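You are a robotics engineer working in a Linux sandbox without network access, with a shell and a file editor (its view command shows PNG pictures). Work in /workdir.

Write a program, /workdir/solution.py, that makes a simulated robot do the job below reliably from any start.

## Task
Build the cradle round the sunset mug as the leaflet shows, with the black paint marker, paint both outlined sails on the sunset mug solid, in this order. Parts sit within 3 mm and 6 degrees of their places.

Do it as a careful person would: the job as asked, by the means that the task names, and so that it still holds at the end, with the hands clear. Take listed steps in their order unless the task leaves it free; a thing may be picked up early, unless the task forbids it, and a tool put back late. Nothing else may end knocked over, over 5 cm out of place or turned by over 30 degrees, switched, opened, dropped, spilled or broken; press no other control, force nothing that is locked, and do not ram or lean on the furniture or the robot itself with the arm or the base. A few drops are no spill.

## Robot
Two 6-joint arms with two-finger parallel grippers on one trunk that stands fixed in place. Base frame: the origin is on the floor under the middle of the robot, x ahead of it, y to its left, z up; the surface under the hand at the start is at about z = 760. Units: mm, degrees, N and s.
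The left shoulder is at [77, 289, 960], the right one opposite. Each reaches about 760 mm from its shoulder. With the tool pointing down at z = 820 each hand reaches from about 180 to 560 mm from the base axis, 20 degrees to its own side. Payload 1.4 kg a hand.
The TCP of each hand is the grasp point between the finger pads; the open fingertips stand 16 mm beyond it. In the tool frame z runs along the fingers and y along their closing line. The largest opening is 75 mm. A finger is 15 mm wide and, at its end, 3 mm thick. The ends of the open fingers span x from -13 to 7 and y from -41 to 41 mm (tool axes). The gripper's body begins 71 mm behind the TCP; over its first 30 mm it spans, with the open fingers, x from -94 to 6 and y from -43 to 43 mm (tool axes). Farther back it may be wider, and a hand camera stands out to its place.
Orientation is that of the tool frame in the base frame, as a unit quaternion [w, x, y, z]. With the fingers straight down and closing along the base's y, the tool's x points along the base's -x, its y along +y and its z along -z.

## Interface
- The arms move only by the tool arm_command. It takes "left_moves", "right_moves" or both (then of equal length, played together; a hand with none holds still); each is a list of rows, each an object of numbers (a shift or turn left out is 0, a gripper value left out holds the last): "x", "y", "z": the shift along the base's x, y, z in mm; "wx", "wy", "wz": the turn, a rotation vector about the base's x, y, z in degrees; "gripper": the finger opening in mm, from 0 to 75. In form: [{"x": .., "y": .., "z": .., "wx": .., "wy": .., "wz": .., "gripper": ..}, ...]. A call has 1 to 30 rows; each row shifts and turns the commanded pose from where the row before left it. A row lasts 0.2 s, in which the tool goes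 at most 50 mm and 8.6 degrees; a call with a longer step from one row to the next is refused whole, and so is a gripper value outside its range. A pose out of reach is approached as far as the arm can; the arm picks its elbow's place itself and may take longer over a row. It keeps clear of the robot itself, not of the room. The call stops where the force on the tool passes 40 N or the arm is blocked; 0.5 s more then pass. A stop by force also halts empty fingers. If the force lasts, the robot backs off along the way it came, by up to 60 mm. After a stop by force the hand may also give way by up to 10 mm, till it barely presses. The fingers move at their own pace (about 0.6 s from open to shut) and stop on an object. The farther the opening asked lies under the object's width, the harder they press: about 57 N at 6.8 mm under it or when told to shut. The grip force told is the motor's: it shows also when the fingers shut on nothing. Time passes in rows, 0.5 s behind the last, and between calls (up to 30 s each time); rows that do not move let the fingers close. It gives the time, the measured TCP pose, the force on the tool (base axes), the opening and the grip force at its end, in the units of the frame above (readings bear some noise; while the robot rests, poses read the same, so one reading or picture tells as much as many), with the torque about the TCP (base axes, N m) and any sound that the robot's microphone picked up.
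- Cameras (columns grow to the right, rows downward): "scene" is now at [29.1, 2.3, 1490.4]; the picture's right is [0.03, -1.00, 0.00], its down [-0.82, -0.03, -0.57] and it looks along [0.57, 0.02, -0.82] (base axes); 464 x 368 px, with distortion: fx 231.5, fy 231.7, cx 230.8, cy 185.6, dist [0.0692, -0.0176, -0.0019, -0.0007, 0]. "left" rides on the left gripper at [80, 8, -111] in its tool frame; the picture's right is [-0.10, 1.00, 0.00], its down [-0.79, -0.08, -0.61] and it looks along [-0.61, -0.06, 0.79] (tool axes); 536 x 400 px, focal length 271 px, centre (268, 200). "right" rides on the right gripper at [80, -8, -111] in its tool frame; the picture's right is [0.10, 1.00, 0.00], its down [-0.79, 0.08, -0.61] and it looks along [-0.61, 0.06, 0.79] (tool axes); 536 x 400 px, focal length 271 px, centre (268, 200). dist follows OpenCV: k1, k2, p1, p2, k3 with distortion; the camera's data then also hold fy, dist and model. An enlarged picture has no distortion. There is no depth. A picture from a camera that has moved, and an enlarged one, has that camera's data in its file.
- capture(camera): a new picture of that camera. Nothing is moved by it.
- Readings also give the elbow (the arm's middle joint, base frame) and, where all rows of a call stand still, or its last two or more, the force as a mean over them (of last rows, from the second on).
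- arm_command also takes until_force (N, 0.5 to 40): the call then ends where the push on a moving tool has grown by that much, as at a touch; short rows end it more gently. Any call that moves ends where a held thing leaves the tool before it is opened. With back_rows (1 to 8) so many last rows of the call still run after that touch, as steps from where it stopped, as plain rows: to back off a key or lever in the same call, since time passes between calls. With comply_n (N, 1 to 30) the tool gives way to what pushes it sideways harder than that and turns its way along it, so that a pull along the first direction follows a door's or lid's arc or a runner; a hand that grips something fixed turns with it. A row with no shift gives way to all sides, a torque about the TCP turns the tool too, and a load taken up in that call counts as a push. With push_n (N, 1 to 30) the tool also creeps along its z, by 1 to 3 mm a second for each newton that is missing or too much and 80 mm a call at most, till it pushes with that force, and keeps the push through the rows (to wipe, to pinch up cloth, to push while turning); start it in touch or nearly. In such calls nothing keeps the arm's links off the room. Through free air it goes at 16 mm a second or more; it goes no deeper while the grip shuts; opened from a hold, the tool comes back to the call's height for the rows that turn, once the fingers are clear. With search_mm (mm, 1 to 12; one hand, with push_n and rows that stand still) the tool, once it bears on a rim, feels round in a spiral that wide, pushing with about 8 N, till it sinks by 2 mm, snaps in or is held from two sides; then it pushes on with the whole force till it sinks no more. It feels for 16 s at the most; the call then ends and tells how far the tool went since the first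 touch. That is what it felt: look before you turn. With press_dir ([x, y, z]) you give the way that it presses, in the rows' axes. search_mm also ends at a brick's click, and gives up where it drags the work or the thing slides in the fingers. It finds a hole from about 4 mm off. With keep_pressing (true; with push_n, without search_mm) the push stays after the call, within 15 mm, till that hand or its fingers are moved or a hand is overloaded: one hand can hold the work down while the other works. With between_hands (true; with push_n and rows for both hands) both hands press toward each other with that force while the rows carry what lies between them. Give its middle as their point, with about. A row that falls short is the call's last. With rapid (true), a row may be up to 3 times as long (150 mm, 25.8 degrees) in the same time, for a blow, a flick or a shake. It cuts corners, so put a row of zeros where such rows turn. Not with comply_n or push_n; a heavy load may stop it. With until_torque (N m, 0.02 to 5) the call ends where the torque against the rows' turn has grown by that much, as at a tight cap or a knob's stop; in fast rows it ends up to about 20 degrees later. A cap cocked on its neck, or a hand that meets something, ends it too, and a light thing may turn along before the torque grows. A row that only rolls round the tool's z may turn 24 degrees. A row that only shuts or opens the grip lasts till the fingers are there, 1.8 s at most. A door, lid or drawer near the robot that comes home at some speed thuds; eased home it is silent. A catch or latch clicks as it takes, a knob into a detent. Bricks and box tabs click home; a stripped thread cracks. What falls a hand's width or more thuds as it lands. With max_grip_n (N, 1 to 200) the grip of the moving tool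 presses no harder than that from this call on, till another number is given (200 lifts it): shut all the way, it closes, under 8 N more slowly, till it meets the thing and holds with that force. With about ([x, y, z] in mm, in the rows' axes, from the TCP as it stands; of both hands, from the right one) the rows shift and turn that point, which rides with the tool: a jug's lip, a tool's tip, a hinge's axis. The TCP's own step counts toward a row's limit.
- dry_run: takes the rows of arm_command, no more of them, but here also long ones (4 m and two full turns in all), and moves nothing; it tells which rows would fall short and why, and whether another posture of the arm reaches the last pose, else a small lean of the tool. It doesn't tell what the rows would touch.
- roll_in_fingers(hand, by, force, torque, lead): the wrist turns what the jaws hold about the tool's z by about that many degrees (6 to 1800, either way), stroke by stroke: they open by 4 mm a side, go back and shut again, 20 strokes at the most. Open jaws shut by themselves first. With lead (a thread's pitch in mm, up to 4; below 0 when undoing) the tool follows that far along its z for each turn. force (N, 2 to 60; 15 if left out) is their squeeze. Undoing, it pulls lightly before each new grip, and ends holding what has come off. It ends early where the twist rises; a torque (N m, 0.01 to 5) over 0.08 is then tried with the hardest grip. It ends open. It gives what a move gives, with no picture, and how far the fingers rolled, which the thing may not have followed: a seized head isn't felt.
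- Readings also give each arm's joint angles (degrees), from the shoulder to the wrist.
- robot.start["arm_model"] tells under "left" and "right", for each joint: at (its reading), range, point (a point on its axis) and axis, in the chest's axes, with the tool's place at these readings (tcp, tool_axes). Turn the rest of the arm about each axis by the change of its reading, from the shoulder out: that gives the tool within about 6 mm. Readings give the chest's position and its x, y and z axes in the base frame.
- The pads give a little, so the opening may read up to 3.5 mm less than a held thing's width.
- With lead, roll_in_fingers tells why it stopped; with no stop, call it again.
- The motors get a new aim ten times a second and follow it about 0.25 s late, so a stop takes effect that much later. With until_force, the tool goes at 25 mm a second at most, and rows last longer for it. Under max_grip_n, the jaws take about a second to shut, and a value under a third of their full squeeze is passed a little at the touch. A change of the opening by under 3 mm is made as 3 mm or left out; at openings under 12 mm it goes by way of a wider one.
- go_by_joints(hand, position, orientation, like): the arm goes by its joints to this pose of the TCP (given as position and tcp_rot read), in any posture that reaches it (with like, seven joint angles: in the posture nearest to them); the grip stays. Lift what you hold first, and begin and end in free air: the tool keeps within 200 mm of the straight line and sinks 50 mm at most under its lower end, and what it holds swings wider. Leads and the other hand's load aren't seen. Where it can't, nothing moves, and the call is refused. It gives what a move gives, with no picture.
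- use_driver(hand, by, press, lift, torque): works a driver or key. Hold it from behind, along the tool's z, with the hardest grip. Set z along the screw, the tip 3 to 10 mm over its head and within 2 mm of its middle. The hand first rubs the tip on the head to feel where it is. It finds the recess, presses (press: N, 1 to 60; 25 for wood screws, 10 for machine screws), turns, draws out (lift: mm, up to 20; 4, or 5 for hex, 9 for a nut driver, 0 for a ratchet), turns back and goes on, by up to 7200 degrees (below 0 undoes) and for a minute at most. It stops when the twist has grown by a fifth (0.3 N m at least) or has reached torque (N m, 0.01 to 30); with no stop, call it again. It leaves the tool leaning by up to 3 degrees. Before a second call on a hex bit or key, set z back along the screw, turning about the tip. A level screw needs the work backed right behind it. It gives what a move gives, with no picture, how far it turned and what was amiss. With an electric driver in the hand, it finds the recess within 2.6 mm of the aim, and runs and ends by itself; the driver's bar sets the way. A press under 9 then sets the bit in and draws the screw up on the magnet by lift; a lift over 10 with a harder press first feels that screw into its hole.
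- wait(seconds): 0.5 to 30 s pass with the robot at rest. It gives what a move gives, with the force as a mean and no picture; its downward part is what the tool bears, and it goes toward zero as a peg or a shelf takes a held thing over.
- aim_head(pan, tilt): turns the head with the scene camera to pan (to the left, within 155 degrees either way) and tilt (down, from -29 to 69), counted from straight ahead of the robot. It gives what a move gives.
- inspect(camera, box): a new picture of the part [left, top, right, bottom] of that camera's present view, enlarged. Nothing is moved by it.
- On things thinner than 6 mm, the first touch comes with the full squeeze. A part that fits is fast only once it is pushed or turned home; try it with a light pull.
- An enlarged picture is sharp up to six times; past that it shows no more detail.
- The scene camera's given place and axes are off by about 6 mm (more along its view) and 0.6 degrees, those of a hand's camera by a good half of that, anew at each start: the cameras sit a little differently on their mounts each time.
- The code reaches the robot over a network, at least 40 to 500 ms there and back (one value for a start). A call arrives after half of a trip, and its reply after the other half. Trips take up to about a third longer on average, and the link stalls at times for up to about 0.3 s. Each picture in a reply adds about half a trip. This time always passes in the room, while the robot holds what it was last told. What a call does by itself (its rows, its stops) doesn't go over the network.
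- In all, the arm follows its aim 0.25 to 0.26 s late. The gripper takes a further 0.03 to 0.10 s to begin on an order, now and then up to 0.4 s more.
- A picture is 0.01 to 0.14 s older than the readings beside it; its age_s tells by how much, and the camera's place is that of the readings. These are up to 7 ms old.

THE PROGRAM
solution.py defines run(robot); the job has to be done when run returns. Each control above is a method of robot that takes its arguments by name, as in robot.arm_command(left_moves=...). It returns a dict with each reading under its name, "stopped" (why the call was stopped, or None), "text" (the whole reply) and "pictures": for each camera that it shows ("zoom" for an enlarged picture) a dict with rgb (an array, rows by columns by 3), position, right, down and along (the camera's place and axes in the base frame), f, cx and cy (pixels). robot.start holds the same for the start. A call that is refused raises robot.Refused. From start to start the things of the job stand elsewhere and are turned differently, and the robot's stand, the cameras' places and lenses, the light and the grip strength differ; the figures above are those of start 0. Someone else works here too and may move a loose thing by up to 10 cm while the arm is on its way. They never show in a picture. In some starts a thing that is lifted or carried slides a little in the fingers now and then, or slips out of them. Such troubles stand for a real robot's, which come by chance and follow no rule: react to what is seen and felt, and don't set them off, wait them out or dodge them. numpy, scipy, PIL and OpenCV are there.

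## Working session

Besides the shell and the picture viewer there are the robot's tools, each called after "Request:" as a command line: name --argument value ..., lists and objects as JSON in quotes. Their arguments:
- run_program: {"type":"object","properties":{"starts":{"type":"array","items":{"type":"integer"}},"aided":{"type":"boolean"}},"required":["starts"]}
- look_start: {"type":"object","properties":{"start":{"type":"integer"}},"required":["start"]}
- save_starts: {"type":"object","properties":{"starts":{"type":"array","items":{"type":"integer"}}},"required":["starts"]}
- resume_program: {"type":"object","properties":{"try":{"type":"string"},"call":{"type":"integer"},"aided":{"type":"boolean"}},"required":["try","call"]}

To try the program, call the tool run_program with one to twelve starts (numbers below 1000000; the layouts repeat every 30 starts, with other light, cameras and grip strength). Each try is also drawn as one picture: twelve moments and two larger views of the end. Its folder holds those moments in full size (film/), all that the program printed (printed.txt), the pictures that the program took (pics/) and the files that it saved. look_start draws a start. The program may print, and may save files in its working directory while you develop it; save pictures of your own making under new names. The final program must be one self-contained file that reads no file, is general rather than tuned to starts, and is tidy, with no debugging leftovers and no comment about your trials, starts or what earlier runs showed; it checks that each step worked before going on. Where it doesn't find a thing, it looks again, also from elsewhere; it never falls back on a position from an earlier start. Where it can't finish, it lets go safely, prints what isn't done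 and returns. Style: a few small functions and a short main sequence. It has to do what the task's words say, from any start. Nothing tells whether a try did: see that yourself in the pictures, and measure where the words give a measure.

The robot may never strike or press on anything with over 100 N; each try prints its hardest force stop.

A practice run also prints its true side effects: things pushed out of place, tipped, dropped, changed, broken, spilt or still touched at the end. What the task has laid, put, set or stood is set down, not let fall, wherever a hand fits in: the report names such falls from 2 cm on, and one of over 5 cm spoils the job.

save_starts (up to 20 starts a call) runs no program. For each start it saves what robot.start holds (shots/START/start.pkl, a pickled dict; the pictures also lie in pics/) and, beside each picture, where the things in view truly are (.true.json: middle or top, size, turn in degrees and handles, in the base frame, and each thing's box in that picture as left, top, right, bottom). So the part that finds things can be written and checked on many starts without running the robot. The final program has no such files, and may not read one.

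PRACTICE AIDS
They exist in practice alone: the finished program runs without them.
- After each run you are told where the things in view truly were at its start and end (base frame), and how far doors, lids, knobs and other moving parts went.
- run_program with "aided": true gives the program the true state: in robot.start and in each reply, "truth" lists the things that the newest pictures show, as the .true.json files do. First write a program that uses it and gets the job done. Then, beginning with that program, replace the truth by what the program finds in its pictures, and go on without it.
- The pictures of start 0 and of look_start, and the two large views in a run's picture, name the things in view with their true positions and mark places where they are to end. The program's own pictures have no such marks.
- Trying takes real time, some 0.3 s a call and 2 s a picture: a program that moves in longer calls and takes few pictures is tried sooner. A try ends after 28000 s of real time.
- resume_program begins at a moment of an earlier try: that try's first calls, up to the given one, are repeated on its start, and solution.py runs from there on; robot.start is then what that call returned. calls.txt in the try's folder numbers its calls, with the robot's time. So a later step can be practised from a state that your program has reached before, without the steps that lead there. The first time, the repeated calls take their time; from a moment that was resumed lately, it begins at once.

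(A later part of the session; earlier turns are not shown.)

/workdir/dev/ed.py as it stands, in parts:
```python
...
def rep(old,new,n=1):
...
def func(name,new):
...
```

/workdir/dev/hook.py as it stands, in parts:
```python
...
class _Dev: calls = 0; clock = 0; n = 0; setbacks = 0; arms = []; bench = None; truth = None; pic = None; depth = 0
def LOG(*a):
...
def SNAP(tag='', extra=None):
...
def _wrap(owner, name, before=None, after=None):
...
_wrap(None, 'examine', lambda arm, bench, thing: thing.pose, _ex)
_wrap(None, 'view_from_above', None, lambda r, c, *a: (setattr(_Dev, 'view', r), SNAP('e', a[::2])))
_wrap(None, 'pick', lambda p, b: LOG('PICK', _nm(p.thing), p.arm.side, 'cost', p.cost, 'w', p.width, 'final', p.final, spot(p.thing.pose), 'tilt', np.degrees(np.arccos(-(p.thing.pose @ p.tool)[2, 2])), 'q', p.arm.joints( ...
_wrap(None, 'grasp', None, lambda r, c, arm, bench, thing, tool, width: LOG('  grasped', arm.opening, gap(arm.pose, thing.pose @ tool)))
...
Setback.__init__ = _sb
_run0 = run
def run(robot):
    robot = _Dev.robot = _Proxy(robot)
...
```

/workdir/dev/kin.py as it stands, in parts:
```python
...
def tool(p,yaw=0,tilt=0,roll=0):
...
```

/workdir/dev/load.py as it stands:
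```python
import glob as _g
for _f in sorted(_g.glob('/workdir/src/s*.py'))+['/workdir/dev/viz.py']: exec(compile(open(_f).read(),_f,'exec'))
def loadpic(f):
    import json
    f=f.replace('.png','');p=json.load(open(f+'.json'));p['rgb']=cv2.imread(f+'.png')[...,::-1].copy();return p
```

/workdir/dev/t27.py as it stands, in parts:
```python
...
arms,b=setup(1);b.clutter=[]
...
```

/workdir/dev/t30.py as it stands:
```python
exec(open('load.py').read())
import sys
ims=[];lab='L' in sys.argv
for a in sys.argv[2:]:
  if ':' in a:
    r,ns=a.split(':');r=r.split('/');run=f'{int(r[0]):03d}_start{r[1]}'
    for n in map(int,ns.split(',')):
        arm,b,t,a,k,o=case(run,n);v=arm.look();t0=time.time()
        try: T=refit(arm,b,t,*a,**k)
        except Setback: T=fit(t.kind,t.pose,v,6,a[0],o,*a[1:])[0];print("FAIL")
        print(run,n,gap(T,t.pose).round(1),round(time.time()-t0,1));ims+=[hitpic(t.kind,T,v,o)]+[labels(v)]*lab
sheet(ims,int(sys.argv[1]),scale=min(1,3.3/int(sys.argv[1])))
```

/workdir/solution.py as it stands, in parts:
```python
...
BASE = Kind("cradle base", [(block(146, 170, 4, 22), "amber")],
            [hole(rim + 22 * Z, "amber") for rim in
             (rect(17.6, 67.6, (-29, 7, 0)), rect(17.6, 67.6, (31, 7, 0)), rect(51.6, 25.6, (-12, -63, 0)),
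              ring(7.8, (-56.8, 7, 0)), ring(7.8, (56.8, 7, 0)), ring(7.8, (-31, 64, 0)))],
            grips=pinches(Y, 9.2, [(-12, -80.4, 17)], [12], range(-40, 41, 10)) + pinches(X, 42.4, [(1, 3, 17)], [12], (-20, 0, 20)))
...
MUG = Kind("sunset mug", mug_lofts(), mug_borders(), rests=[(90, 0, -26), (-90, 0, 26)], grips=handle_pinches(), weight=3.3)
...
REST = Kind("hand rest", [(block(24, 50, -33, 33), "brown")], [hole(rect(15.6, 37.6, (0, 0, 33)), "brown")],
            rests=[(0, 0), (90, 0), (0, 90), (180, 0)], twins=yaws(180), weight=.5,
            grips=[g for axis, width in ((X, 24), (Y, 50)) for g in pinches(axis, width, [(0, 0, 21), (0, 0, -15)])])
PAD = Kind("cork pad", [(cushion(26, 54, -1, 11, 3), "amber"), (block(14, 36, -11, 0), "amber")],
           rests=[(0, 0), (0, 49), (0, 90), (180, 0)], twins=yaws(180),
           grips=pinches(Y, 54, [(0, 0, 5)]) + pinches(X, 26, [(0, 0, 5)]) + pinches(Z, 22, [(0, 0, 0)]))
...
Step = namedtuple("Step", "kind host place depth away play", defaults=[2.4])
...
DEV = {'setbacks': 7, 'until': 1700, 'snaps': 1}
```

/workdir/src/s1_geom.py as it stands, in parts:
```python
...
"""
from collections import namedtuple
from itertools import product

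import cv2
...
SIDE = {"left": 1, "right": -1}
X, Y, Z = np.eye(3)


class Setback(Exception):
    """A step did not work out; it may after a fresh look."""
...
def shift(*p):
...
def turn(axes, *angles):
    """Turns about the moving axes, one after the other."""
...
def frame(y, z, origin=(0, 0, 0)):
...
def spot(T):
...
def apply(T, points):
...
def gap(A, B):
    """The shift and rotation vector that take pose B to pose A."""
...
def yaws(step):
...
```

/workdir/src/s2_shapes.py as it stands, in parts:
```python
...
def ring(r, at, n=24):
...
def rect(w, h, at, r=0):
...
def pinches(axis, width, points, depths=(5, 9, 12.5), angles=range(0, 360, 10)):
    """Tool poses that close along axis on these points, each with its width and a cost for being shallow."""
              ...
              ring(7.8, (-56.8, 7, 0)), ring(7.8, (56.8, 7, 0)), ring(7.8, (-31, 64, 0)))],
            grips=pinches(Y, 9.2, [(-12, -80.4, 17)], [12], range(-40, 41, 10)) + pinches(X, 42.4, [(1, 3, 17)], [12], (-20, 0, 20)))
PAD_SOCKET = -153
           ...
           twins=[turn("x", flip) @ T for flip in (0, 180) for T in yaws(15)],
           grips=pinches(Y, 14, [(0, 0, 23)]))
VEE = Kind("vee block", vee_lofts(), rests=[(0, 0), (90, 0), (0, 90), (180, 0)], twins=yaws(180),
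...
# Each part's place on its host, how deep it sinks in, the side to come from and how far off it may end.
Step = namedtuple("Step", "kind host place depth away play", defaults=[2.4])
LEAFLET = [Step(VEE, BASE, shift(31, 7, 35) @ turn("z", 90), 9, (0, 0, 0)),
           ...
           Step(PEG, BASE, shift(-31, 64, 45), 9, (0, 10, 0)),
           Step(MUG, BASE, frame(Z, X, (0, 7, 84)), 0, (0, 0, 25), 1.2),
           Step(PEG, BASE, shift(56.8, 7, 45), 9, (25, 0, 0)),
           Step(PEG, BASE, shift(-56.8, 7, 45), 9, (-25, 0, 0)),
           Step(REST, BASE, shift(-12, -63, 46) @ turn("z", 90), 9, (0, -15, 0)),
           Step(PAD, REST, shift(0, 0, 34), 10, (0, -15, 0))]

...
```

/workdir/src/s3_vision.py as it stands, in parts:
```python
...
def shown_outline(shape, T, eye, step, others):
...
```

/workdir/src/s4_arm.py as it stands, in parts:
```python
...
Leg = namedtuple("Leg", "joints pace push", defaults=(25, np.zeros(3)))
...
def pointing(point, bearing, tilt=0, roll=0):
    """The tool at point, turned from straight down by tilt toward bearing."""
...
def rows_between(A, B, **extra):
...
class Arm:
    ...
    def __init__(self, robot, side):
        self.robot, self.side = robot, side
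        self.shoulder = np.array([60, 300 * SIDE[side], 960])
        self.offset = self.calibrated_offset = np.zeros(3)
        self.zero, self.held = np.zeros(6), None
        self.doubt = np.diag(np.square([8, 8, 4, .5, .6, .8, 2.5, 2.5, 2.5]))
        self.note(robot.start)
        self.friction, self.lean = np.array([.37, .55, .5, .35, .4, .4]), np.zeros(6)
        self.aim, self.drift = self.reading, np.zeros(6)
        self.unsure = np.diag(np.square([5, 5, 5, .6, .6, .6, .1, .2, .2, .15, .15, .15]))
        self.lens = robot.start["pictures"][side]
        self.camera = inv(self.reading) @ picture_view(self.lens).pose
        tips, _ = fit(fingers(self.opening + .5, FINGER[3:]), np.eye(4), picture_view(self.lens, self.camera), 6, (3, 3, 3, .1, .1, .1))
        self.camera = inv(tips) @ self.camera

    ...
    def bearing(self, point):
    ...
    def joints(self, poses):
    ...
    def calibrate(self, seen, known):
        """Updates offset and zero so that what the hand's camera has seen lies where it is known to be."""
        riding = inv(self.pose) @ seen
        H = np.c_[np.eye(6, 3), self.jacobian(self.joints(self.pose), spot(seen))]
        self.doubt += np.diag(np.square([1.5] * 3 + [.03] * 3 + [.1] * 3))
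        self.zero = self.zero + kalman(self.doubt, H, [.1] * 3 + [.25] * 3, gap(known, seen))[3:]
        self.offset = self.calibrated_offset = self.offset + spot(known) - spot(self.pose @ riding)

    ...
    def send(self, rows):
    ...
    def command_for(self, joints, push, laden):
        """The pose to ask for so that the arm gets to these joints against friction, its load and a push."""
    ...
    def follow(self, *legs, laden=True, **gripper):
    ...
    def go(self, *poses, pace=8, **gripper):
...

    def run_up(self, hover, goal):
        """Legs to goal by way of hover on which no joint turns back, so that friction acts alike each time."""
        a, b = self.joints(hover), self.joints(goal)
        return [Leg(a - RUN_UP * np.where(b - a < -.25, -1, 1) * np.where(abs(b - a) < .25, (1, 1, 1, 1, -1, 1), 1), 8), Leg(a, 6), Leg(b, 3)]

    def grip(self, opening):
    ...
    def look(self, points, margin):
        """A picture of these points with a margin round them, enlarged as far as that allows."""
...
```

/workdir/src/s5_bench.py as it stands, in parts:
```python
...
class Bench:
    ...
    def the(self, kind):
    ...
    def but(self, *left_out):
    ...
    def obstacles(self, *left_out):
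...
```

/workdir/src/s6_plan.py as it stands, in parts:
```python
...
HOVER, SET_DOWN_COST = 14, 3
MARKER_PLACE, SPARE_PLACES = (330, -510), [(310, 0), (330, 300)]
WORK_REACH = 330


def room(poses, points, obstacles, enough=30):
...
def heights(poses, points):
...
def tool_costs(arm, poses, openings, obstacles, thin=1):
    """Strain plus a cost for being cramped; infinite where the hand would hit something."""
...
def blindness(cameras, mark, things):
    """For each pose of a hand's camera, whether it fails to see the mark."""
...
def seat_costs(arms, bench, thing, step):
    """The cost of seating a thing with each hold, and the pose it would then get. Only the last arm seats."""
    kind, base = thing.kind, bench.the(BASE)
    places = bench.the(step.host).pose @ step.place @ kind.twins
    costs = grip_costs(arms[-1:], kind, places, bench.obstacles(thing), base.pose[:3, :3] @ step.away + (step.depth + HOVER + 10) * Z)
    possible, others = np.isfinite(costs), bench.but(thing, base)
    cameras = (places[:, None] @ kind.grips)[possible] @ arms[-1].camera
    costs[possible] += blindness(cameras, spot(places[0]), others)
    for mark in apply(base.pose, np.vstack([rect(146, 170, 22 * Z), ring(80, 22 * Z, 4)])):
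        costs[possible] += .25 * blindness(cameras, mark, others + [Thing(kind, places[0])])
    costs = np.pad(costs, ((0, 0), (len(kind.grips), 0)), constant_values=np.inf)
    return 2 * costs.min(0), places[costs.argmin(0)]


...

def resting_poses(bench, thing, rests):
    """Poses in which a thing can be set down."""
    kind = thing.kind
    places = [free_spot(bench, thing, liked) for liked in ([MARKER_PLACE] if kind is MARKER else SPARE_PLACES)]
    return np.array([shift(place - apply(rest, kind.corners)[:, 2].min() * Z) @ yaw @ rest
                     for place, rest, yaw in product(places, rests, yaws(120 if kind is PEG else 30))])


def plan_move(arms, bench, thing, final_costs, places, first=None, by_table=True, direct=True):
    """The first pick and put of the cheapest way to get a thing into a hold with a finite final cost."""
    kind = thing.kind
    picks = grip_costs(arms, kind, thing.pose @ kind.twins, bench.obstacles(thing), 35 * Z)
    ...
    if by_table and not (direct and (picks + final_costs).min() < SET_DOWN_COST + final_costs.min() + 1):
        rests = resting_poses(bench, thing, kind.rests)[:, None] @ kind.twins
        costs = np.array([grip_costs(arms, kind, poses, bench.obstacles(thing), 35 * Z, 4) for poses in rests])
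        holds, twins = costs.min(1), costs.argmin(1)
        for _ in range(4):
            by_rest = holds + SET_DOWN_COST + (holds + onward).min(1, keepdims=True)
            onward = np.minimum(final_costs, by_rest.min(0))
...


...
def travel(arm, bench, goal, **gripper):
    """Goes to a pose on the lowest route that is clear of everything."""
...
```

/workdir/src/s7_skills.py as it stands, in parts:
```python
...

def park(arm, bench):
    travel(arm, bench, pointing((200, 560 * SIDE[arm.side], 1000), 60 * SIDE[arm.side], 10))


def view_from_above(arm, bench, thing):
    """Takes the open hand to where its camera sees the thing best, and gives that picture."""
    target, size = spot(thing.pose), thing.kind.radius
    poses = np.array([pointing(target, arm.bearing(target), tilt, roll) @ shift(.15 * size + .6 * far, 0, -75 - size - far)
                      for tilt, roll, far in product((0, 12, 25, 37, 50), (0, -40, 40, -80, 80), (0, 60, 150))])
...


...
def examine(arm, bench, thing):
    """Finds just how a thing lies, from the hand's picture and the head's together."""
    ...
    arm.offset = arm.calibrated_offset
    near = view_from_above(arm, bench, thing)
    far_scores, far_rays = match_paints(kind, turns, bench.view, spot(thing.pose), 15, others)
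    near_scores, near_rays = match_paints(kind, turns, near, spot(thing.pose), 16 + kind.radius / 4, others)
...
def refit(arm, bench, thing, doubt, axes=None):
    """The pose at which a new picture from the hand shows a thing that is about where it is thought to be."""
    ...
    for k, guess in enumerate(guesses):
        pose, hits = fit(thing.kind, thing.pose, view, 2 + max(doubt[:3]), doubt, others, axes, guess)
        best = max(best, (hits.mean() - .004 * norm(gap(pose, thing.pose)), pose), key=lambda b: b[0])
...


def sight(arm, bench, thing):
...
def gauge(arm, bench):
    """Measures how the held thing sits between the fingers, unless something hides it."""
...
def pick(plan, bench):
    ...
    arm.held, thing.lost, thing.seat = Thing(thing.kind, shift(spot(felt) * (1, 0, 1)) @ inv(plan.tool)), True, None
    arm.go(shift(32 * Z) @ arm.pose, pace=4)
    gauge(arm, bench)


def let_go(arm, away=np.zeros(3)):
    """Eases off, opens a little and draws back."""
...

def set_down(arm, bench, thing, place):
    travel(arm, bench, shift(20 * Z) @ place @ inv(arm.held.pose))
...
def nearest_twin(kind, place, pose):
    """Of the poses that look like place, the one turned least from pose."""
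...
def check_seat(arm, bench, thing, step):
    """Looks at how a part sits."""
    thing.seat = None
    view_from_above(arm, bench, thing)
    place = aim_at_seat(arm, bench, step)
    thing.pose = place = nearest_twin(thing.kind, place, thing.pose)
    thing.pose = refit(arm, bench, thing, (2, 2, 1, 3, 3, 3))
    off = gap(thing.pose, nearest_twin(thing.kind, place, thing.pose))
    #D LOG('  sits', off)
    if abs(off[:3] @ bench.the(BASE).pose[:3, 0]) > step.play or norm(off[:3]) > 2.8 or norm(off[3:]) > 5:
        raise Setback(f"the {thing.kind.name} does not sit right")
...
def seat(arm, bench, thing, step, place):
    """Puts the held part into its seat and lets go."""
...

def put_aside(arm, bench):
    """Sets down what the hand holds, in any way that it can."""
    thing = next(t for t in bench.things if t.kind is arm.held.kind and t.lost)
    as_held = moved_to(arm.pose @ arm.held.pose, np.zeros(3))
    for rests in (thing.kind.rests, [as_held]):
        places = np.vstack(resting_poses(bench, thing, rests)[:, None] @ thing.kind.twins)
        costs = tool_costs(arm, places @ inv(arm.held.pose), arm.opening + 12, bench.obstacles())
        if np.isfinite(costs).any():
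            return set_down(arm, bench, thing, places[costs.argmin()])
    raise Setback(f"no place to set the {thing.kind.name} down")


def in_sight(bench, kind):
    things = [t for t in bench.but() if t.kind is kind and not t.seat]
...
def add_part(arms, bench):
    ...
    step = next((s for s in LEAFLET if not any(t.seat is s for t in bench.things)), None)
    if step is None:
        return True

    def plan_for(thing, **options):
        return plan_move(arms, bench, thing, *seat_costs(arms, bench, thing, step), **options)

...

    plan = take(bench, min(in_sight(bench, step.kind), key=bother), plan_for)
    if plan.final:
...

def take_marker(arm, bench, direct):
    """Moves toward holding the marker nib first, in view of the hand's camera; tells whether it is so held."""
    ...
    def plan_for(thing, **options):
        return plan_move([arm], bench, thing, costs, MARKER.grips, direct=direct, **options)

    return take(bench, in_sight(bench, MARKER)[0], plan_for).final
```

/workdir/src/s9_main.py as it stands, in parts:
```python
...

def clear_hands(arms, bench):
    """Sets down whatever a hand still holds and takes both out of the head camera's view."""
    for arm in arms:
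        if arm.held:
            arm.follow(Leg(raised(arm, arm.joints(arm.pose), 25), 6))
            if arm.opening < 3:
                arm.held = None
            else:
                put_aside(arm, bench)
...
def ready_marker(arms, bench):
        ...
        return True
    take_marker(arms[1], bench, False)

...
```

View /workdir/pics/m.png

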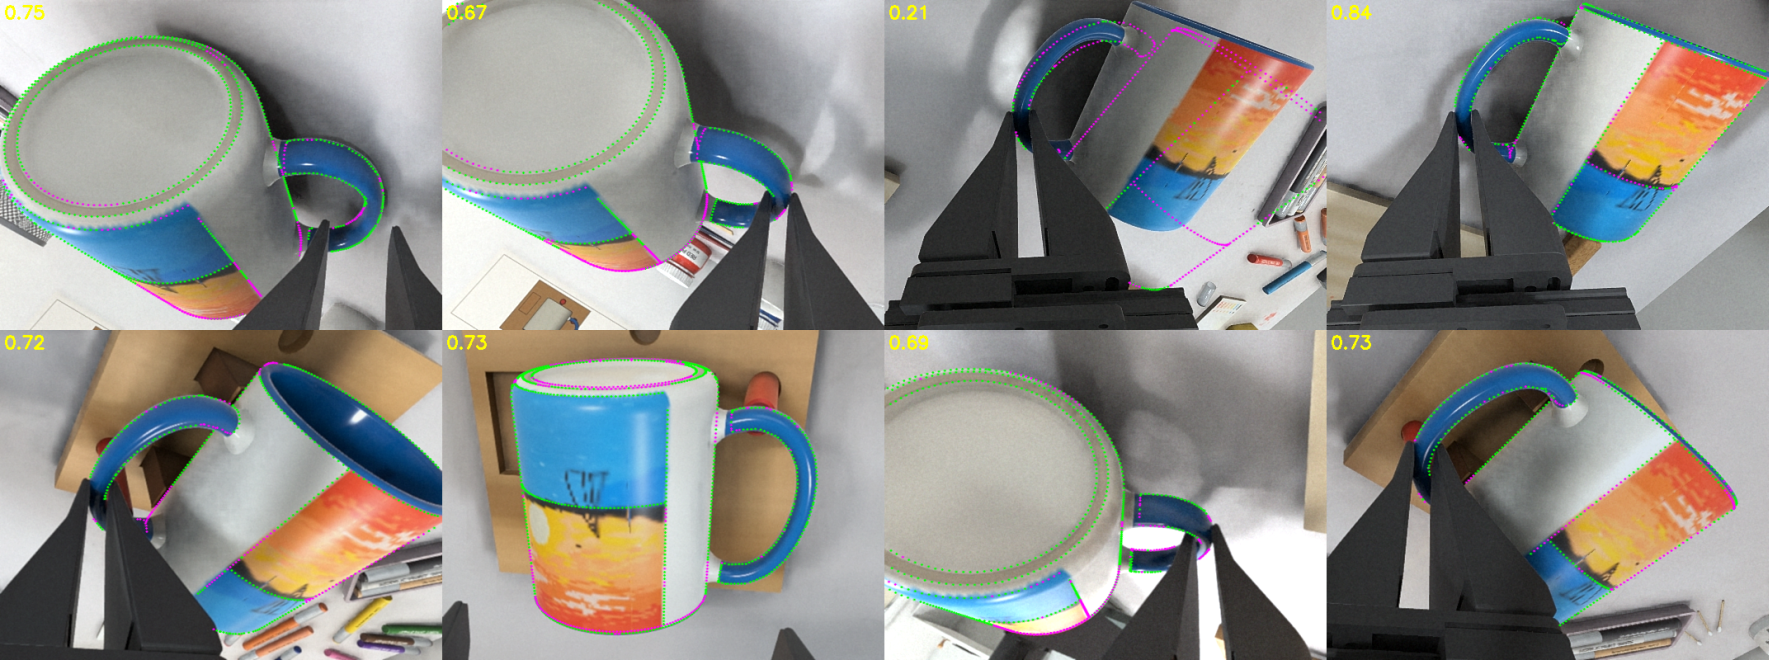

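```bash
cd /workdir/dev && python3 - <<'E'
from ed import *
rep("view, 2 + max(doubt[:3]), doubt, others, axes, guess)","view, 2 + max(doubt[:3]) * (1 + k % 3), doubt, others, axes, guess)")
rep("pinches(Y, 9.2, [(-12, -80.4, 17)]","pinches(Y, 9.2, [(-12, -80.4, 21)]")
rep("pinches(X, 42.4, [(1, 3, 17)]","pinches(X, 42.4, [(1, 3, 18.5)]")
rep('''           grips=pinches(Y, 14, [(0, 0, 23)]))''','''           grips=[(T @ shift(-aside * X), width, cost + aside / 3) for aside in (0, 2.5)
                  for T, width, cost in pinches(Y, 14, [(0, 0, 23)], (6, 12.5)) if T[1, 1] > 0 and abs(T[2, :3] @ SIGHT) < .95])''')
rep('''X, Y, Z = np.eye(3)
''','''X, Y, Z = np.eye(3)
SIGHT = np.array([-.58, 0, .81])  # from a hand's camera to its TCP, in the tool's axes
''')
rep('defaults=[2.4])','defaults=[4.5])')
rep('(0, 0, 25), 1.2)','(0, 0, 25), 9)')
rep('9, (25, 0, 0))','9, (30, 0, 0))');rep('9, (-25, 0, 0))','9, (-30, 0, 0))')
rep('Step(PAD, REST, shift(0, 0, 34), 10,','Step(PAD, REST, shift(0, 0, 35), 9,')
rep('''    if abs(off[:3] @ bench.the(BASE).pose[:3, 0]) > step.play or norm(off[:3]) > 2.8 or norm(off[3:]) > 5:''','''    if norm(off[:3]) > step.play or norm(off[3:]) > 5.5:''')
rep("by_rest = holds + SET_DOWN_COST + (","by_rest = holds + SET_DOWN_COST * (1 + kind.weight) + (")
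rep("self.doubt += np.diag(np.square([1.5] * 3 + [.03] * 3 + [.1] * 3))","self.doubt += np.diag(np.square([1.5, 1.5, .8] + [.03] * 3 + [.1] * 3))")
func('grasp','''
def over_table(tool, opening):
    """The tool drawn back along its fingers till their tips clear the table."""
    tips = np.array(list(product((-5.5, 6.5), (-opening / 2 - 2, opening / 2 + 2), [16])))
    return tool @ shift(0, 0, max(0, .5 - heights(tool[None], tips).min()) / tool[2, 2])


def grasp(arm, bench, thing, tool, width):
    """Closes the fingers on a thing; tool is the hand's pose in the thing's frame."""
    opening = min(width + 16, 75)
    back = shift(12 * Z - 16 * (thing.pose @ tool)[:3, 2])
    arm.grip(opening)
    travel(arm, bench, back @ thing.pose @ tool)
    sight(arm, bench, thing)
    goal, trim = over_table(thing.pose @ tool, opening), np.zeros(3)
    for _ in range(4):
        arm.follow(*arm.run_up(shift(trim) @ back @ goal, shift(trim) @ goal))
        miss = spot(arm.pose) - spot(goal)
        #D LOG('   miss', miss, 'over', goal[2, 3] - (thing.pose @ tool)[2, 3], 'F', _Dev.last[arm.side + '_wrist_force'])
        if norm(miss * (1, 1, .7)) < 2:
            break
        trim = np.maximum(trim - .8 * miss.clip(-3, 3), (-9, -9, -3))
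    if norm(miss) < 5:
        if over_table(shift(-2 * Z) @ goal, opening)[2, 3] > goal[2, 3] - 1.9:
            arm.grip(width + 4)
            arm.follow(Leg(arm.joints(shift(-2 * Z) @ over_table(thing.pose @ tool, width + 4)), 3, -1.5 * Z))
        arm.grip(0)
    if not width - 4.5 < arm.opening < width + 3.5:
        let_go(arm)
        raise Setback(f"the fingers missed the {thing.kind.name}")
''')
rep('''    arm.go(shift(32 * Z) @ arm.pose, pace=4)
''','''    arm.picked_at = arm.pose
    arm.go(shift(32 * Z) @ arm.pose, pace=4)
''')
rep("self.zero, self.held = np.zeros(6), None","self.zero, self.held, self.picked_at = np.zeros(6), None, None")
func('set_down','''
def set_down(arm, bench, thing, tool):
    travel(arm, bench, shift(20 * Z) @ tool)
    arm.follow(Leg(arm.joints(tool), 3), Leg(arm.joints(shift(-3 * Z) @ tool), 3, -(1 + thing.kind.weight / 2) * Z))
    thing.pose = arm.pose @ arm.held.pose
    let_go(arm)


def carry_to(arm, bench, thing, place):
    """Sets the held thing down on the table at this pose."""
    travel(arm, bench, shift(22 * Z) @ place @ inv(arm.held.pose))
    gauge(arm, bench)
    set_down(arm, bench, thing, nearest_twin(thing.kind, place, arm.pose @ arm.held.pose) @ inv(arm.held.pose))
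''')
func('put_aside','''
def put_aside(arm, bench):
    """Sets down what the hand holds: at a clear place if it can, else where it came from."""
    thing = next(t for t in bench.things if t.kind is arm.held.kind and t.lost)
    places = np.vstack(resting_poses(bench, thing)[:, None] @ thing.kind.twins)
    costs = tool_costs(arm, shift(2 * Z) @ places @ inv(arm.held.pose), arm.opening + 12, bench.obstacles())
    if np.isfinite(costs).any():
        with suppress(Setback):
            gauge(arm, bench)
            carry_to(arm, bench, thing, places[costs.argmin()])
    if arm.held:
        set_down(arm, bench, thing, arm.picked_at)
''')
rep("from collections import namedtuple\n","from collections import namedtuple\nfrom contextlib import suppress\n")
rep("def resting_poses(bench, thing, rests):","def resting_poses(bench, thing):")
rep("product(places, rests, yaws(","product(places, kind.rests, yaws(")
rep("resting_poses(bench, thing, kind.rests)","resting_poses(bench, thing)")
func('take','''
def take(arms, bench, thing, plan_for):
    """Looks closely at a thing and picks it up; sets it down again unless the hold is final. Gives the plan."""
    arm, plan = None, plan_for(thing)
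    for _ in range(2):
        if plan.arm is not arm:
            arm = plan.arm
            park(arms[arm is arms[0]], bench)
            examine(arm, bench, thing)
            plan = plan_for(thing, first=arm)
    if plan.arm is not arm or not np.isfinite(plan.cost):
        raise Setback(f"no way to take hold of the {thing.kind.name}")
    pick(plan, bench)
    if not plan.final:
        carry_to(arm, bench, thing, plan.put)
    return plan
''')
rep("plan = take(bench, min(","plan = take(arms, bench, min(")
rep("def take_marker(arm, bench, direct)","def take_marker(arms, bench, direct)")
rep("plan_move([arm], bench","plan_move(arms[1:], bench")
rep("return take(bench, in_sight","return take(arms, bench, in_sight")
rep("take_marker(arms[1], bench, False)","take_marker(arms, bench, False)")
func('park','''
def park(arm, bench):
    """Takes a hand out of the head camera's view, and the other's way."""
    pose = pointing((200, 560 * SIDE[arm.side], 1000), 60 * SIDE[arm.side], 10)
    if norm(gap(arm.pose, pose)) > 40:
        travel(arm, bench, pose)
''')
func('clear_hands','''
def clear_hands(arms, bench):
    for arm in arms:
        if arm.held and arm.opening > 3:
            put_aside(arm, bench)
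        arm.held = None
        park(arm, bench)
''')
rep('''    if step is None:
        return True
''','''    if step is None:
        return True
    if step.away[0]:
        centre_mug(arms[1], bench)
''')
rep('''def take(arms, bench, thing, plan_for):''','''def mug_shift(bench):
    """How far the mug lies from its place, along its axis."""
    return (inv(bench.the(BASE).pose) @ bench.the(MUG).pose)[0, 3]


def push_mug(arm, bench, side):
    """Pushes low on one end of the mug with shut fingers, harder and harder till it has slid to its place."""
    base, mug = bench.the(BASE), bench.the(MUG)
    way = -side * base.pose[:3, 0]
    touch = base.pose @ shift(mug_shift(bench) + 57 * side, 7, 57) @ frame(side * Y, -Z) @ turn("y", 12)
    arm.grip(0)
    travel(arm, bench, shift(30 * Z - 22 * way) @ touch)
    arm.go(shift(-12 * way) @ touch, touch, pace=3)
    force = 1
    while force < 7 and side * mug_shift(bench) > .4:
        force += np.clip(.12 * side * mug_shift(bench), .15, .4)
        arm.press(touch, force * way)
        sight(arm, bench, base)
        mug.pose = refit(arm, bench, mug, (2, 2, .3, .5, .5, .5))
        #D LOG('  push', force, mug_shift(bench), gap(arm.pose, touch))
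    arm.go(shift(-12 * way) @ touch, shift(30 * Z - 22 * way) @ touch, pace=4)


def centre_mug(arm, bench):
    """Sees to it that the mug leaves room for the end pegs that are still missing."""
    mug = bench.the(MUG)
    for _ in range(4):
        arm.offset = arm.calibrated_offset
        check_seat(arm, bench, mug, mug.seat)
        side = np.sign(mug_shift(bench))
        if abs(mug_shift(bench)) < 1.1 or any(t.seat and side * t.seat.away[0] > 0 for t in bench.things):
            return
        push_mug(arm, bench, side)


def take(arms, bench, thing, plan_for):''')
rep('''    def run_up(self, hover, goal):''','''    def press(self, pose, push):
        """Changes the command straight to one that pushes so at this pose."""
        last, self.aim = self.aim, self.command_for(self.joints(pose), push, True)
        self.send(rows_between(last, self.aim))

    def run_up(self, hover, goal):''')
func('view_from_above','''
def view_from_above(arm, bench, thing, marks=()):
    """Takes the open hand to where its camera sees the thing best, and the marks if it can."""
    target, size = spot(thing.pose), thing.kind.radius
    poses = np.array([pointing(target, arm.bearing(target), tilt, roll) @ shift(.15 * size + .6 * far, 0, -75 - size - far)
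                      for tilt, roll, far in product((0, 12, 25, 37, 50), (0, -40, 40, -80, 80), (0, 60, 150))])
    costs = tool_costs(arm, poses, 75, bench.obstacles()) + norm(spot(poses) - target, axis=1) / 80
    costs += sum(.25 * blindness(poses @ arm.camera, mark, bench.but(bench.the(BASE))) for mark in marks)
    shown = np.array([len(shown_outline(thing.kind, thing.pose, spot(T @ arm.camera), 3, bench.but(thing))) for T in poses])
    if not np.isfinite(costs).any():
        raise Setback(f"the {thing.kind.name} is out of the {arm.side} hand's reach")
    travel(arm, bench, poses[np.argmin(costs - 3 * shown / (shown.max() + 1))], gripper=75)
''')
rep('''    near = view_from_above(arm, bench, thing)
''','''    view_from_above(arm, bench, thing)
    near = arm.look(thing.corners, 40 if kind is BASE else 30)
    #D _Dev.view = near; SNAP('e', (arm, thing))
''')
rep("_wrap(None, 'view_from_above', None, lambda r, c, *a: (setattr(_Dev, 'view', r), SNAP('e', a[::2])))\n","")
rep('''    view_from_above(arm, bench, thing)
    place = aim''','''    view_from_above(arm, bench, thing, apply(bench.the(BASE).pose, BASE_MARKS))
    place = aim''')
rep("apply(base.pose, np.vstack([rect(146, 170, 22 * Z), ring(80, 22 * Z, 4)]))","apply(base.pose, BASE_MARKS)")
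rep("WORK_REACH = 330\n","WORK_REACH = 330\nBASE_MARKS = np.vstack([rect(146, 170, 22 * Z), ring(80, 22 * Z, 4)])\n")
rep("'q', p.arm.joints(p.thing.pose @ p.tool).round(), 'put', spot(p.put))","'at', spot(p.tool).round(), 'q', p.arm.joints(p.thing.pose @ p.tool).round(), 'put', spot(p.put))")
E
python3 t30.py 4 26/0:270 26/3:286 && python3 t27.py | grep peg && python3 t17.py 5 3 | cut -c1-110
```

```text
026_start0 270 [-10.   -5.2 -12.1   8.9   1.3  -8.5] 3.1
026_start3 286 [10.   8.9  4.5 -5.7 -3.9 14.3] 2.1
stop peg | w14 t0 c0.3 b0 q[43, 0, 20] | w14 t10 c0.3 b0 q[32, -1, 8] | w14 t20 c0.7 b0 q[20, -3, 8] | w14 t30 c2.6 b0 q[32, 29, -75] | w14 t40 c3.5 b0 q[31, 40, -81] | w14 t50 c4.4 b0 q[32, 50, -89] | w14 t60 c4.4 b0 q[56, 51, 45]
stop peg | w14 t0 c8.4 b1 q[45, 0, -72] | w14 t10 c7.4 b1 q[48, -9, -67]
stop peg | w14 t0 c6.9 b1 q[45, 0, 72] | w14 t10 c6.8 b1 q[48, 9, 67]
start 5
  black pa r c=5.8 w=12 fin=0 pick [ 561. -122.  776.] tilt 20 q6 -36 -> [ 348. -524.  776.] tilt 20 q6 84 0
  drag 1.1 [array([ 613., -247.,    0.])] 0
  vee bloc l c=3.5 w=16 fin=0 pick [497. 274. 802.] tilt 0 q6 -82 -> [348.  10. 791.] tilt 0 q6 -69 1
  vee bloc r c=0.4 w=66 fin=1 pick [330.   0. 796.] tilt 0 q6 -66 -> [ 383. -269.  809.] tilt 0 q6 88 0
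  vee bloc l c=3.8 w=66 fin=0 pick [546. 249. 805.] tilt 9 q6 -1 -> [330.   1. 796.] tilt 10 q6 11 1
  vee bloc r c=0.5 w=66 fin=1 pick [330.   0. 796.] tilt 0 q6 -66 -> [ 383. -329.  809.] tilt 0 q6 -87 0
  stop peg r c=3.3 w=14 fin=1 pick [503.  86. 830.] tilt 30 q6 -3 -> [ 324. -334.  833.] tilt 30 q6 -75 1
  sunset m l c=21.3 w=9 fin=0 pick [649.  36. 775.] tilt 38 q6 -56 -> [441. -57. 776.] tilt 38 q6 21 0
  sunset m r c=5.0 w=9 fin=1 pick [446. -76. 775.] tilt 34 q6 99 -> [ 303. -304.  854.] tilt 20 q6 -73 0
  stop peg l c=11.3 w=14 fin=0 pick [508. 131. 831.] tilt 10 q6 -5 -> [329.   1. 821.] tilt 10 q6 -3 3
  stop peg r c=8.0 w=14 fin=1 pick [328.   2. 820.] tilt 10 q6 -76 -> [ 383. -240.  833.] tilt 10 q6 -67 2
  stop peg l c=10.6 w=14 fin=0 pick [512. 174. 831.] tilt 10 q6 -4 -> [329.   1. 821.] tilt 10 q6 -3 2
  stop peg r c=7.4 w=14 fin=1 pick [328.   2. 820.] tilt 10 q6 -76 -> [ 383. -360.  833.] tilt 10 q6 67 2
  hand res l c=17.3 w=50 fin=0 pick [592. 151. 785.] tilt 20 q6 -17 -> [330.  18. 776.] tilt 30 q6 45 2
  hand res r c=11.8 w=50 fin=0 pick [330. -24. 776.] tilt 40 q6 -46 -> [332.  -3. 817.] tilt 50 q6 82 2
  hand res r c=5.0 w=50 fin=1 pick [330.   0. 826.] tilt 0 q6 -66 -> [ 453. -312.  840.] tilt 0 q6 -2 0
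  cork pad l c=9.6 w=54 fin=0 pick [484. 425. 783.] tilt 10 q6 -63 -> [330.  -1. 784.] tilt 21 q6 42 1
  cork pad r c=5.0 w=54 fin=1 pick [330.  -8. 779.] tilt 49 q6 -42 -> [ 453. -312.  851.] tilt 0 q6 -2 0
start 3
  black pa r c=4.8 w=12 fin=0 pick [ 426. -146.  777.] tilt 0 q6 -41 -> [ 326. -527.  777.] tilt 0 q6 73 0
  drag 0.7 [array([ 534., -296.,    1.])] 0
  vee bloc l c=3.5 w=16 fin=0 pick [416. 214. 801.] tilt 0 q6 69 -> [290.  21. 791.] tilt 0 q6 35 1
  vee bloc r c=0.4 w=66 fin=1 pick [290.   0. 796.] tilt 0 q6 48 -> [ 383. -269.  809.] tilt 0 q6 88 0
  vee bloc l c=3.6 w=16 fin=0 pick [468. 214. 801.] tilt 0 q6 72 -> [290.  21. 791.] tilt 0 q6 35 1
  vee bloc r c=0.5 w=66 fin=1 pick [290.   0. 796.] tilt 0 q6 48 -> [ 383. -329.  809.] tilt 0 q6 -87 0
  stop peg r c=0.8 w=14 fin=1 pick [442.  28. 832.] tilt 10 q6 26 -> [ 325. -331.  834.] tilt 10 q6 8 1
  sunset m l c=18.3 w=9 fin=0 pick [557. -12. 779.] tilt 20 q6 93 -> [279. 188. 779.] tilt 20 q6 -44 0
  sunset m r c=6.2 w=9 fin=1 pick [256. 192. 775.] tilt 37 q6 91 -> [ 304. -305.  854.] tilt 25 q6 67 0
  stop peg r c=9.0 w=14 fin=1 pick [444.  68. 830.] tilt 10 q6 110 -> [ 383. -240.  833.] tilt 10 q6 -67 2
  stop peg l c=10.5 w=14 fin=0 pick [443. 115. 831.] tilt 0 q6 72 -> [290.   0. 821.] tilt 0 q6 -62 1
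  stop peg r c=7.4 w=14 fin=1 pick [293.  -2. 820.] tilt 10 q6 71 -> [ 383. -360.  833.] tilt 10 q6 67 1
  hand res l c=16.1 w=50 fin=0 pick [514. 324. 814.] tilt 40 q6 25 -> [290. 278. 776.] tilt 30 q6 -64 1
  hand res l c=10.1 w=50 fin=0 pick [290. 236. 776.] tilt 30 q6 47 -> [290.   4. 816.] tilt 60 q6 34 1
  hand res r c=3.2 w=50 fin=1 pick [290.   0. 819.] tilt 0 q6 -34 -> [ 453. -312.  832.] tilt 0 q6 -2 0
  cork pad l c=6.5 w=54 fin=0 pick [380. 379. 781.] tilt 0 q6 -75 -> [290.   0. 781.] tilt 0 q6 -48 1
  cork pad r c=3.6 w=26 fin=1 pick [290.   0. 785.] tilt 0 q6 -34 -> [ 453. -312.  855.] tilt 0 q6 -85 0
```

```bash
cd /workdir/dev && python3 - <<'E'
from ed import *
rep('''    thing.seat = None
    view_from_above(''','''    view_from_above(''')
rep('''    thing.pose = place = nearest_twin(thing.kind, place, thing.pose)
''','''    thing.pose, thing.seat = nearest_twin(thing.kind, place, thing.pose), None
''')
rep("_run0 = run\n","""_aim0 = aim_at_seat
def aim_at_seat(arm, bench, step):
    return _aim0(arm, bench, step) @ shift(0, 0, DEV.get('mugoff', 0) * (1 if int(arm.robot.start['left_position'][0]) % 2 else -1) * bool(arm.held and step.kind is MUG))
_run0 = run
""")
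E
cd .. && dev/mk.py setbacks=7 until=1900 snaps=1 mugoff=3
```

```text
(no output)
```

Request:
run_program --starts '[0,2,5,7]'

```text
start 0: the program ran to its end; ended at 1310 s after 564 calls; force stops 0; side effects: none; picture: runs/027_start0/film.png
truly, at the start (base frame, mm): vee block middle [410.0, 102.0, 792.0], turned -88.0 degrees; vee block middle [462.0, 103.0, 792.0], turned -88.0 degrees; stop peg middle [438.0, 25.0, 802.0], turned -88.0 degrees; stop peg middle [439.0, -19.0, 802.0], turned -88.0 degrees; stop peg middle [440.0, -63.0, 802.0], turned -88.0 degrees; hand rest middle [393.0, 14.0, 803.0], turned -161.0 degrees; cork pad middle [368.0, 264.0, 772.0], turned -18.0 degrees; sunset mug middle [590.0, -165.0, 792.0], turned -83.0 degrees; black paint marker middle [454.0, -217.0, 766.0], turned 144.0 degrees; small ware board middle [436.0, 85.0, 770.0], turned -88.0 degrees; wheel head middle [615.0, 150.0, 816.0], turned to -0.0 degrees (shut 0.0, open 360.0); banding wheel middle [615.0, 150.0, 780.0], turned -90.0 degrees; cradle base middle [575.0, -355.0, 771.0], turned -90.0 degrees
truly, at the end (base frame, mm): vee block middle [392.0, -260.0, 795.0], turned 179.0 degrees; vee block middle [391.0, -320.0, 795.0], turned -1.0 degrees; stop peg middle [286.0, -21.0, 792.0], turned -76.0 degrees; stop peg middle [376.0, -193.0, 767.0], turned -64.0 degrees; stop peg middle [329.0, -322.0, 805.0], turned -11.0 degrees; hand rest middle [393.0, 14.0, 803.0], turned -161.0 degrees; cork pad middle [368.0, 264.0, 772.0], turned -18.0 degrees; sunset mug middle [370.0, -290.0, 844.0], turned -1.0 degrees; black paint marker middle [332.0, -499.0, 766.0], turned -29.0 degrees; small ware board middle [436.0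, 85.0, 770.0], turned -89.0 degrees; cradle base middle [399.0, -291.0, 771.0], turned 0.0 degrees; wheel head middle [615.0, 150.0, 816.0], turned to -0.0 degrees (shut 0.0, open 360.0); banding wheel middle [615.0, 150.0, 780.0], turned -90.0 degrees; hair dryer middle [553.0, 405.0, 789.0], turned -152.0 degrees
truly, parts that move: wheel head turns from 0 (shut) to 360 (open) degrees: -0 at the start, -0 to -0 on the way, -0 at the end; hair dryer switch slides from 0 (shut) to 16 (open) mm: -0 at the start, -0 to -0 on the way, -0 at the end; nib of the black marker slides from 0 (shut) to 3 (open) mm: -0 at the start, -0 to -0 on the way, -0 at the end
Trying again: the fingers missed the stop peg
Trying again: the fingers missed the stop peg
Trying again: the stop peg is not seen where it should be
Trying again: the fingers missed the stop peg
Trying again: the stop peg does not go into its seat
Trying again: the stop peg is not seen where it should be
Trying again: the stop peg is not seen where it should be
ABORT setbacks ('the stop peg is not seen where it should be',)
clock 1309.8 calls 564

start 2: the program ran to its end; ended at 123 s after 82 calls; force stops 0; side effects: none; picture: runs/027_start2/film.png
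truly, at the start (base frame, mm): vee block middle [468.0, 191.0, 792.0], turned -92.0 degrees; vee block middle [520.0, 189.0, 792.0], turned -92.0 degrees; stop peg middle [492.0, 112.0, 802.0], turned -92.0 degrees; stop peg middle [490.0, 68.0, 802.0], turned -92.0 degrees; stop peg middle [489.0, 24.0, 802.0], turned -92.0 degrees; hand rest middle [496.0, 267.0, 803.0], turned -92.0 degrees; cork pad middle [568.0, 87.0, 773.0], turned -28.0 degrees; sunset mug middle [640.0, -65.0, 792.0], turned -83.0 degrees; black paint marker middle [504.0, -156.0, 766.0], turned 165.0 degrees; hair dryer middle [603.0, 505.0, 789.0], turned -152.0 degrees; cradle base middle [625.0, -255.0, 771.0], turned -90.0 degrees; small ware board middle [493.0, 172.0, 770.0], turned -92.0 degrees
truly, at the end (base frame, mm): vee block middle [468.0, 191.0, 792.0], turned -92.0 degrees; vee block middle [520.0, 189.0, 792.0], turned -92.0 degrees; stop peg middle [492.0, 112.0, 802.0], turned -92.0 degrees; stop peg middle [490.0, 68.0, 802.0], turned -92.0 degrees; stop peg middle [489.0, 24.0, 802.0], turned -92.0 degrees; hand rest middle [496.0, 267.0, 803.0], turned -92.0 degrees; cork pad middle [568.0, 87.0, 773.0], turned -28.0 degrees; sunset mug middle [640.0, -65.0, 792.0], turned -83.0 degrees; black paint marker middle [504.0, -156.0, 766.0], turned 165.0 degrees; test tile middle [530.0, -590.0, 763.0], turned -82.0 degrees; sponge middle [510.0, -750.0, 776.0]; hair dryer middle [603.0, 505.0, 789.0], turned -152.0 degrees
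truly, parts that move: wheel head turns from 0 (shut) to 360 (open) degrees: -0 at the start, -0 to -0 on the way, -0 at the end
Trying again: the cradle base is not where it was
Trying again: the cradle base is not where it was
Trying again: the cradle base is not where it was
Trying again: the cradle base is not where it was
Trying again: the cradle base is not where it was
Trying again: the cradle base is not where it was
Trying again: no cradle base in sight
ABORT setbacks ('no cradle base in sight',)
clock 117.8 calls 82

start 5: the program ran to its end; ended at 968 s after 407 calls; force stops 0; side effects: none; picture: runs/027_start5/film.png
truly, at the start (base frame, mm): vee block middle [505.0, 255.0, 792.0], turned -95.0 degrees; vee block middle [557.0, 250.0, 792.0], turned -95.0 degrees; stop peg middle [524.0, 175.0, 802.0], turned -95.0 degrees; stop peg middle [521.0, 131.0, 802.0], turned -95.0 degrees; stop peg middle [517.0, 87.0, 802.0], turned -95.0 degrees; hand rest middle [623.0, 153.0, 772.0], turned -153.0 degrees; cork pad middle [493.0, 427.0, 772.0], turned 86.0 degrees; sunset mug middle [690.0, -15.0, 792.0], turned -83.0 degrees; black paint marker middle [568.0, -133.0, 766.0], turned 146.0 degrees; small ware board middle [530.0, 235.0, 770.0], turned -95.0 degrees
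truly, at the end (base frame, mm): vee block middle [403.0, -265.0, 795.0], turned -4.0 degrees; stop peg middle [524.0, 175.0, 802.0], turned -95.0 degrees; stop peg middle [520.0, 131.0, 802.0], turned -95.0 degrees; stop peg middle [342.0, 0.0, 792.0], turned -124.0 degrees; hand rest middle [623.0, 153.0, 772.0], turned -153.0 degrees; cork pad middle [493.0, 427.0, 772.0], turned 86.0 degrees; sunset mug middle [690.0, -15.0, 792.0], turned -83.0 degrees; black paint marker middle [356.0, -529.0, 766.0], turned -30.0 degrees; small ware board middle [530.0, 235.0, 770.0], turned -95.0 degrees; cradle base middle [409.0, -296.0, 771.0], turned -3.0 degrees
truly, parts that move: nib of the black marker slides from 0 (shut) to 3 (open) mm: -0 at the start, -0 to -0 on the way, -0 at the end; wheel head turns from 0 (shut) to 360 (open) degrees: -0 at the start, -0 to -0 on the way, -0 at the end; hair dryer switch slides from 0 (shut) to 16 (open) mm: -0 at the start, -0 to -0 on the way, -0 at the end
Trying again: the stop peg is not seen where it should be
Trying again: the stop peg is not seen where it should be
Trying again: the stop peg is not seen where it should be
Trying again: the stop peg is not seen where it should be
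Trying again: the stop peg is not seen where it should be
Trying again: the stop peg is not seen where it should be
Trying again: the stop peg is not seen where it should be
ABORT setbacks ('the stop peg is not seen where it should be',)
clock 967.1 calls 407

start 7: the program ran to its end; ended at 891 s after 403 calls; force stops 1, the hardest at 40 N; side effects: marker black/cap was pushed out of place; picture: runs/027_start7/film.png
truly, at the start (base frame, mm): vee block middle [476.0, 230.0, 792.0], turned -87.0 degrees; vee block middle [528.0, 233.0, 792.0], turned -87.0 degrees; stop peg middle [506.0, 154.0, 802.0], turned -87.0 degrees; stop peg middle [508.0, 110.0, 802.0], turned -87.0 degrees; stop peg middle [511.0, 66.0, 802.0], turned -87.0 degrees; hand rest middle [426.0, 386.0, 799.0], turned -92.0 degrees; cork pad middle [509.0, 418.0, 773.0], turned -95.0 degrees; sunset mug middle [640.0, -15.0, 792.0], turned -83.0 degrees; black paint marker middle [476.0, -72.0, 766.0], turned 151.0 degrees; small ware board middle [503.0, 213.0, 770.0], turned -87.0 degrees; wheel head middle [665.0, 300.0, 816.0], turned to -0.0 degrees (shut 0.0, open 360.0)
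truly, at the end (base frame, mm): vee block middle [390.0, -228.0, 795.0], turned -175.0 degrees; vee block middle [396.0, -288.0, 795.0], turned 5.0 degrees; stop peg middle [506.0, 154.0, 802.0], turned -87.0 degrees; stop peg middle [508.0, 110.0, 802.0], turned -87.0 degrees; stop peg middle [339.0, -295.0, 805.0], turned -64.0 degrees; hand rest middle [426.0, 386.0, 799.0], turned -92.0 degrees; cork pad middle [509.0, 418.0, 773.0], turned -95.0 degrees; sunset mug middle [372.0, -249.0, 837.0], turned 5.0 degrees; black paint marker middle [337.0, -530.0, 766.0], turned -30.0 degrees; test tile middle [530.0, -540.0, 763.0], turned -82.0 degrees; sponge middle [510.0, -700.0, 776.0]; cradle base middle [400.0, -259.0, 771.0], turned 5.0 degrees; hair dryer middle [603.0, 555.0, 789.0], turned -152.0 degrees; cap of the black marker middle [579.0, -473.0, 766.0], turned -72.0 degrees
truly, parts that move: wheel head turns from 0 (shut) to 360 (open) degrees: -0 at the start, -0 to -0 on the way, -0 at the end; hair dryer switch slides from 0 (shut) to 16 (open) mm: -0 at the start, -0 to -0 on the way, -0 at the end; nib of the black marker slides from 0 (shut) to 3 (open) mm: -0 at the start, -0 to -0 on the way, -0 at the end
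Trying again: the right arm stopped: stopped in row 1 (right hand): the force on the tool passed its limit at 40 N (the readings are from after the stop); the commanded pose is now the measured one
Trying again: the right arm stopped: stopped in row 10 (right hand): the held thing left the tool; the commanded pose is now the measured one
Trying again: the left arm stopped: stopped in row 8 (left hand): the held thing left the tool; the commanded pose is now the measured one
Trying again: the right arm stopped: stopped in row 7 (right hand): the held thing left the tool; the commanded pose is now the measured one
Trying again: the vee block is not where it was
Trying again: no cradle base in sight
Trying again: no cradle base in sight
ABORT setbacks ('no cradle base in sight',)
clock 874.4 calls 403
```

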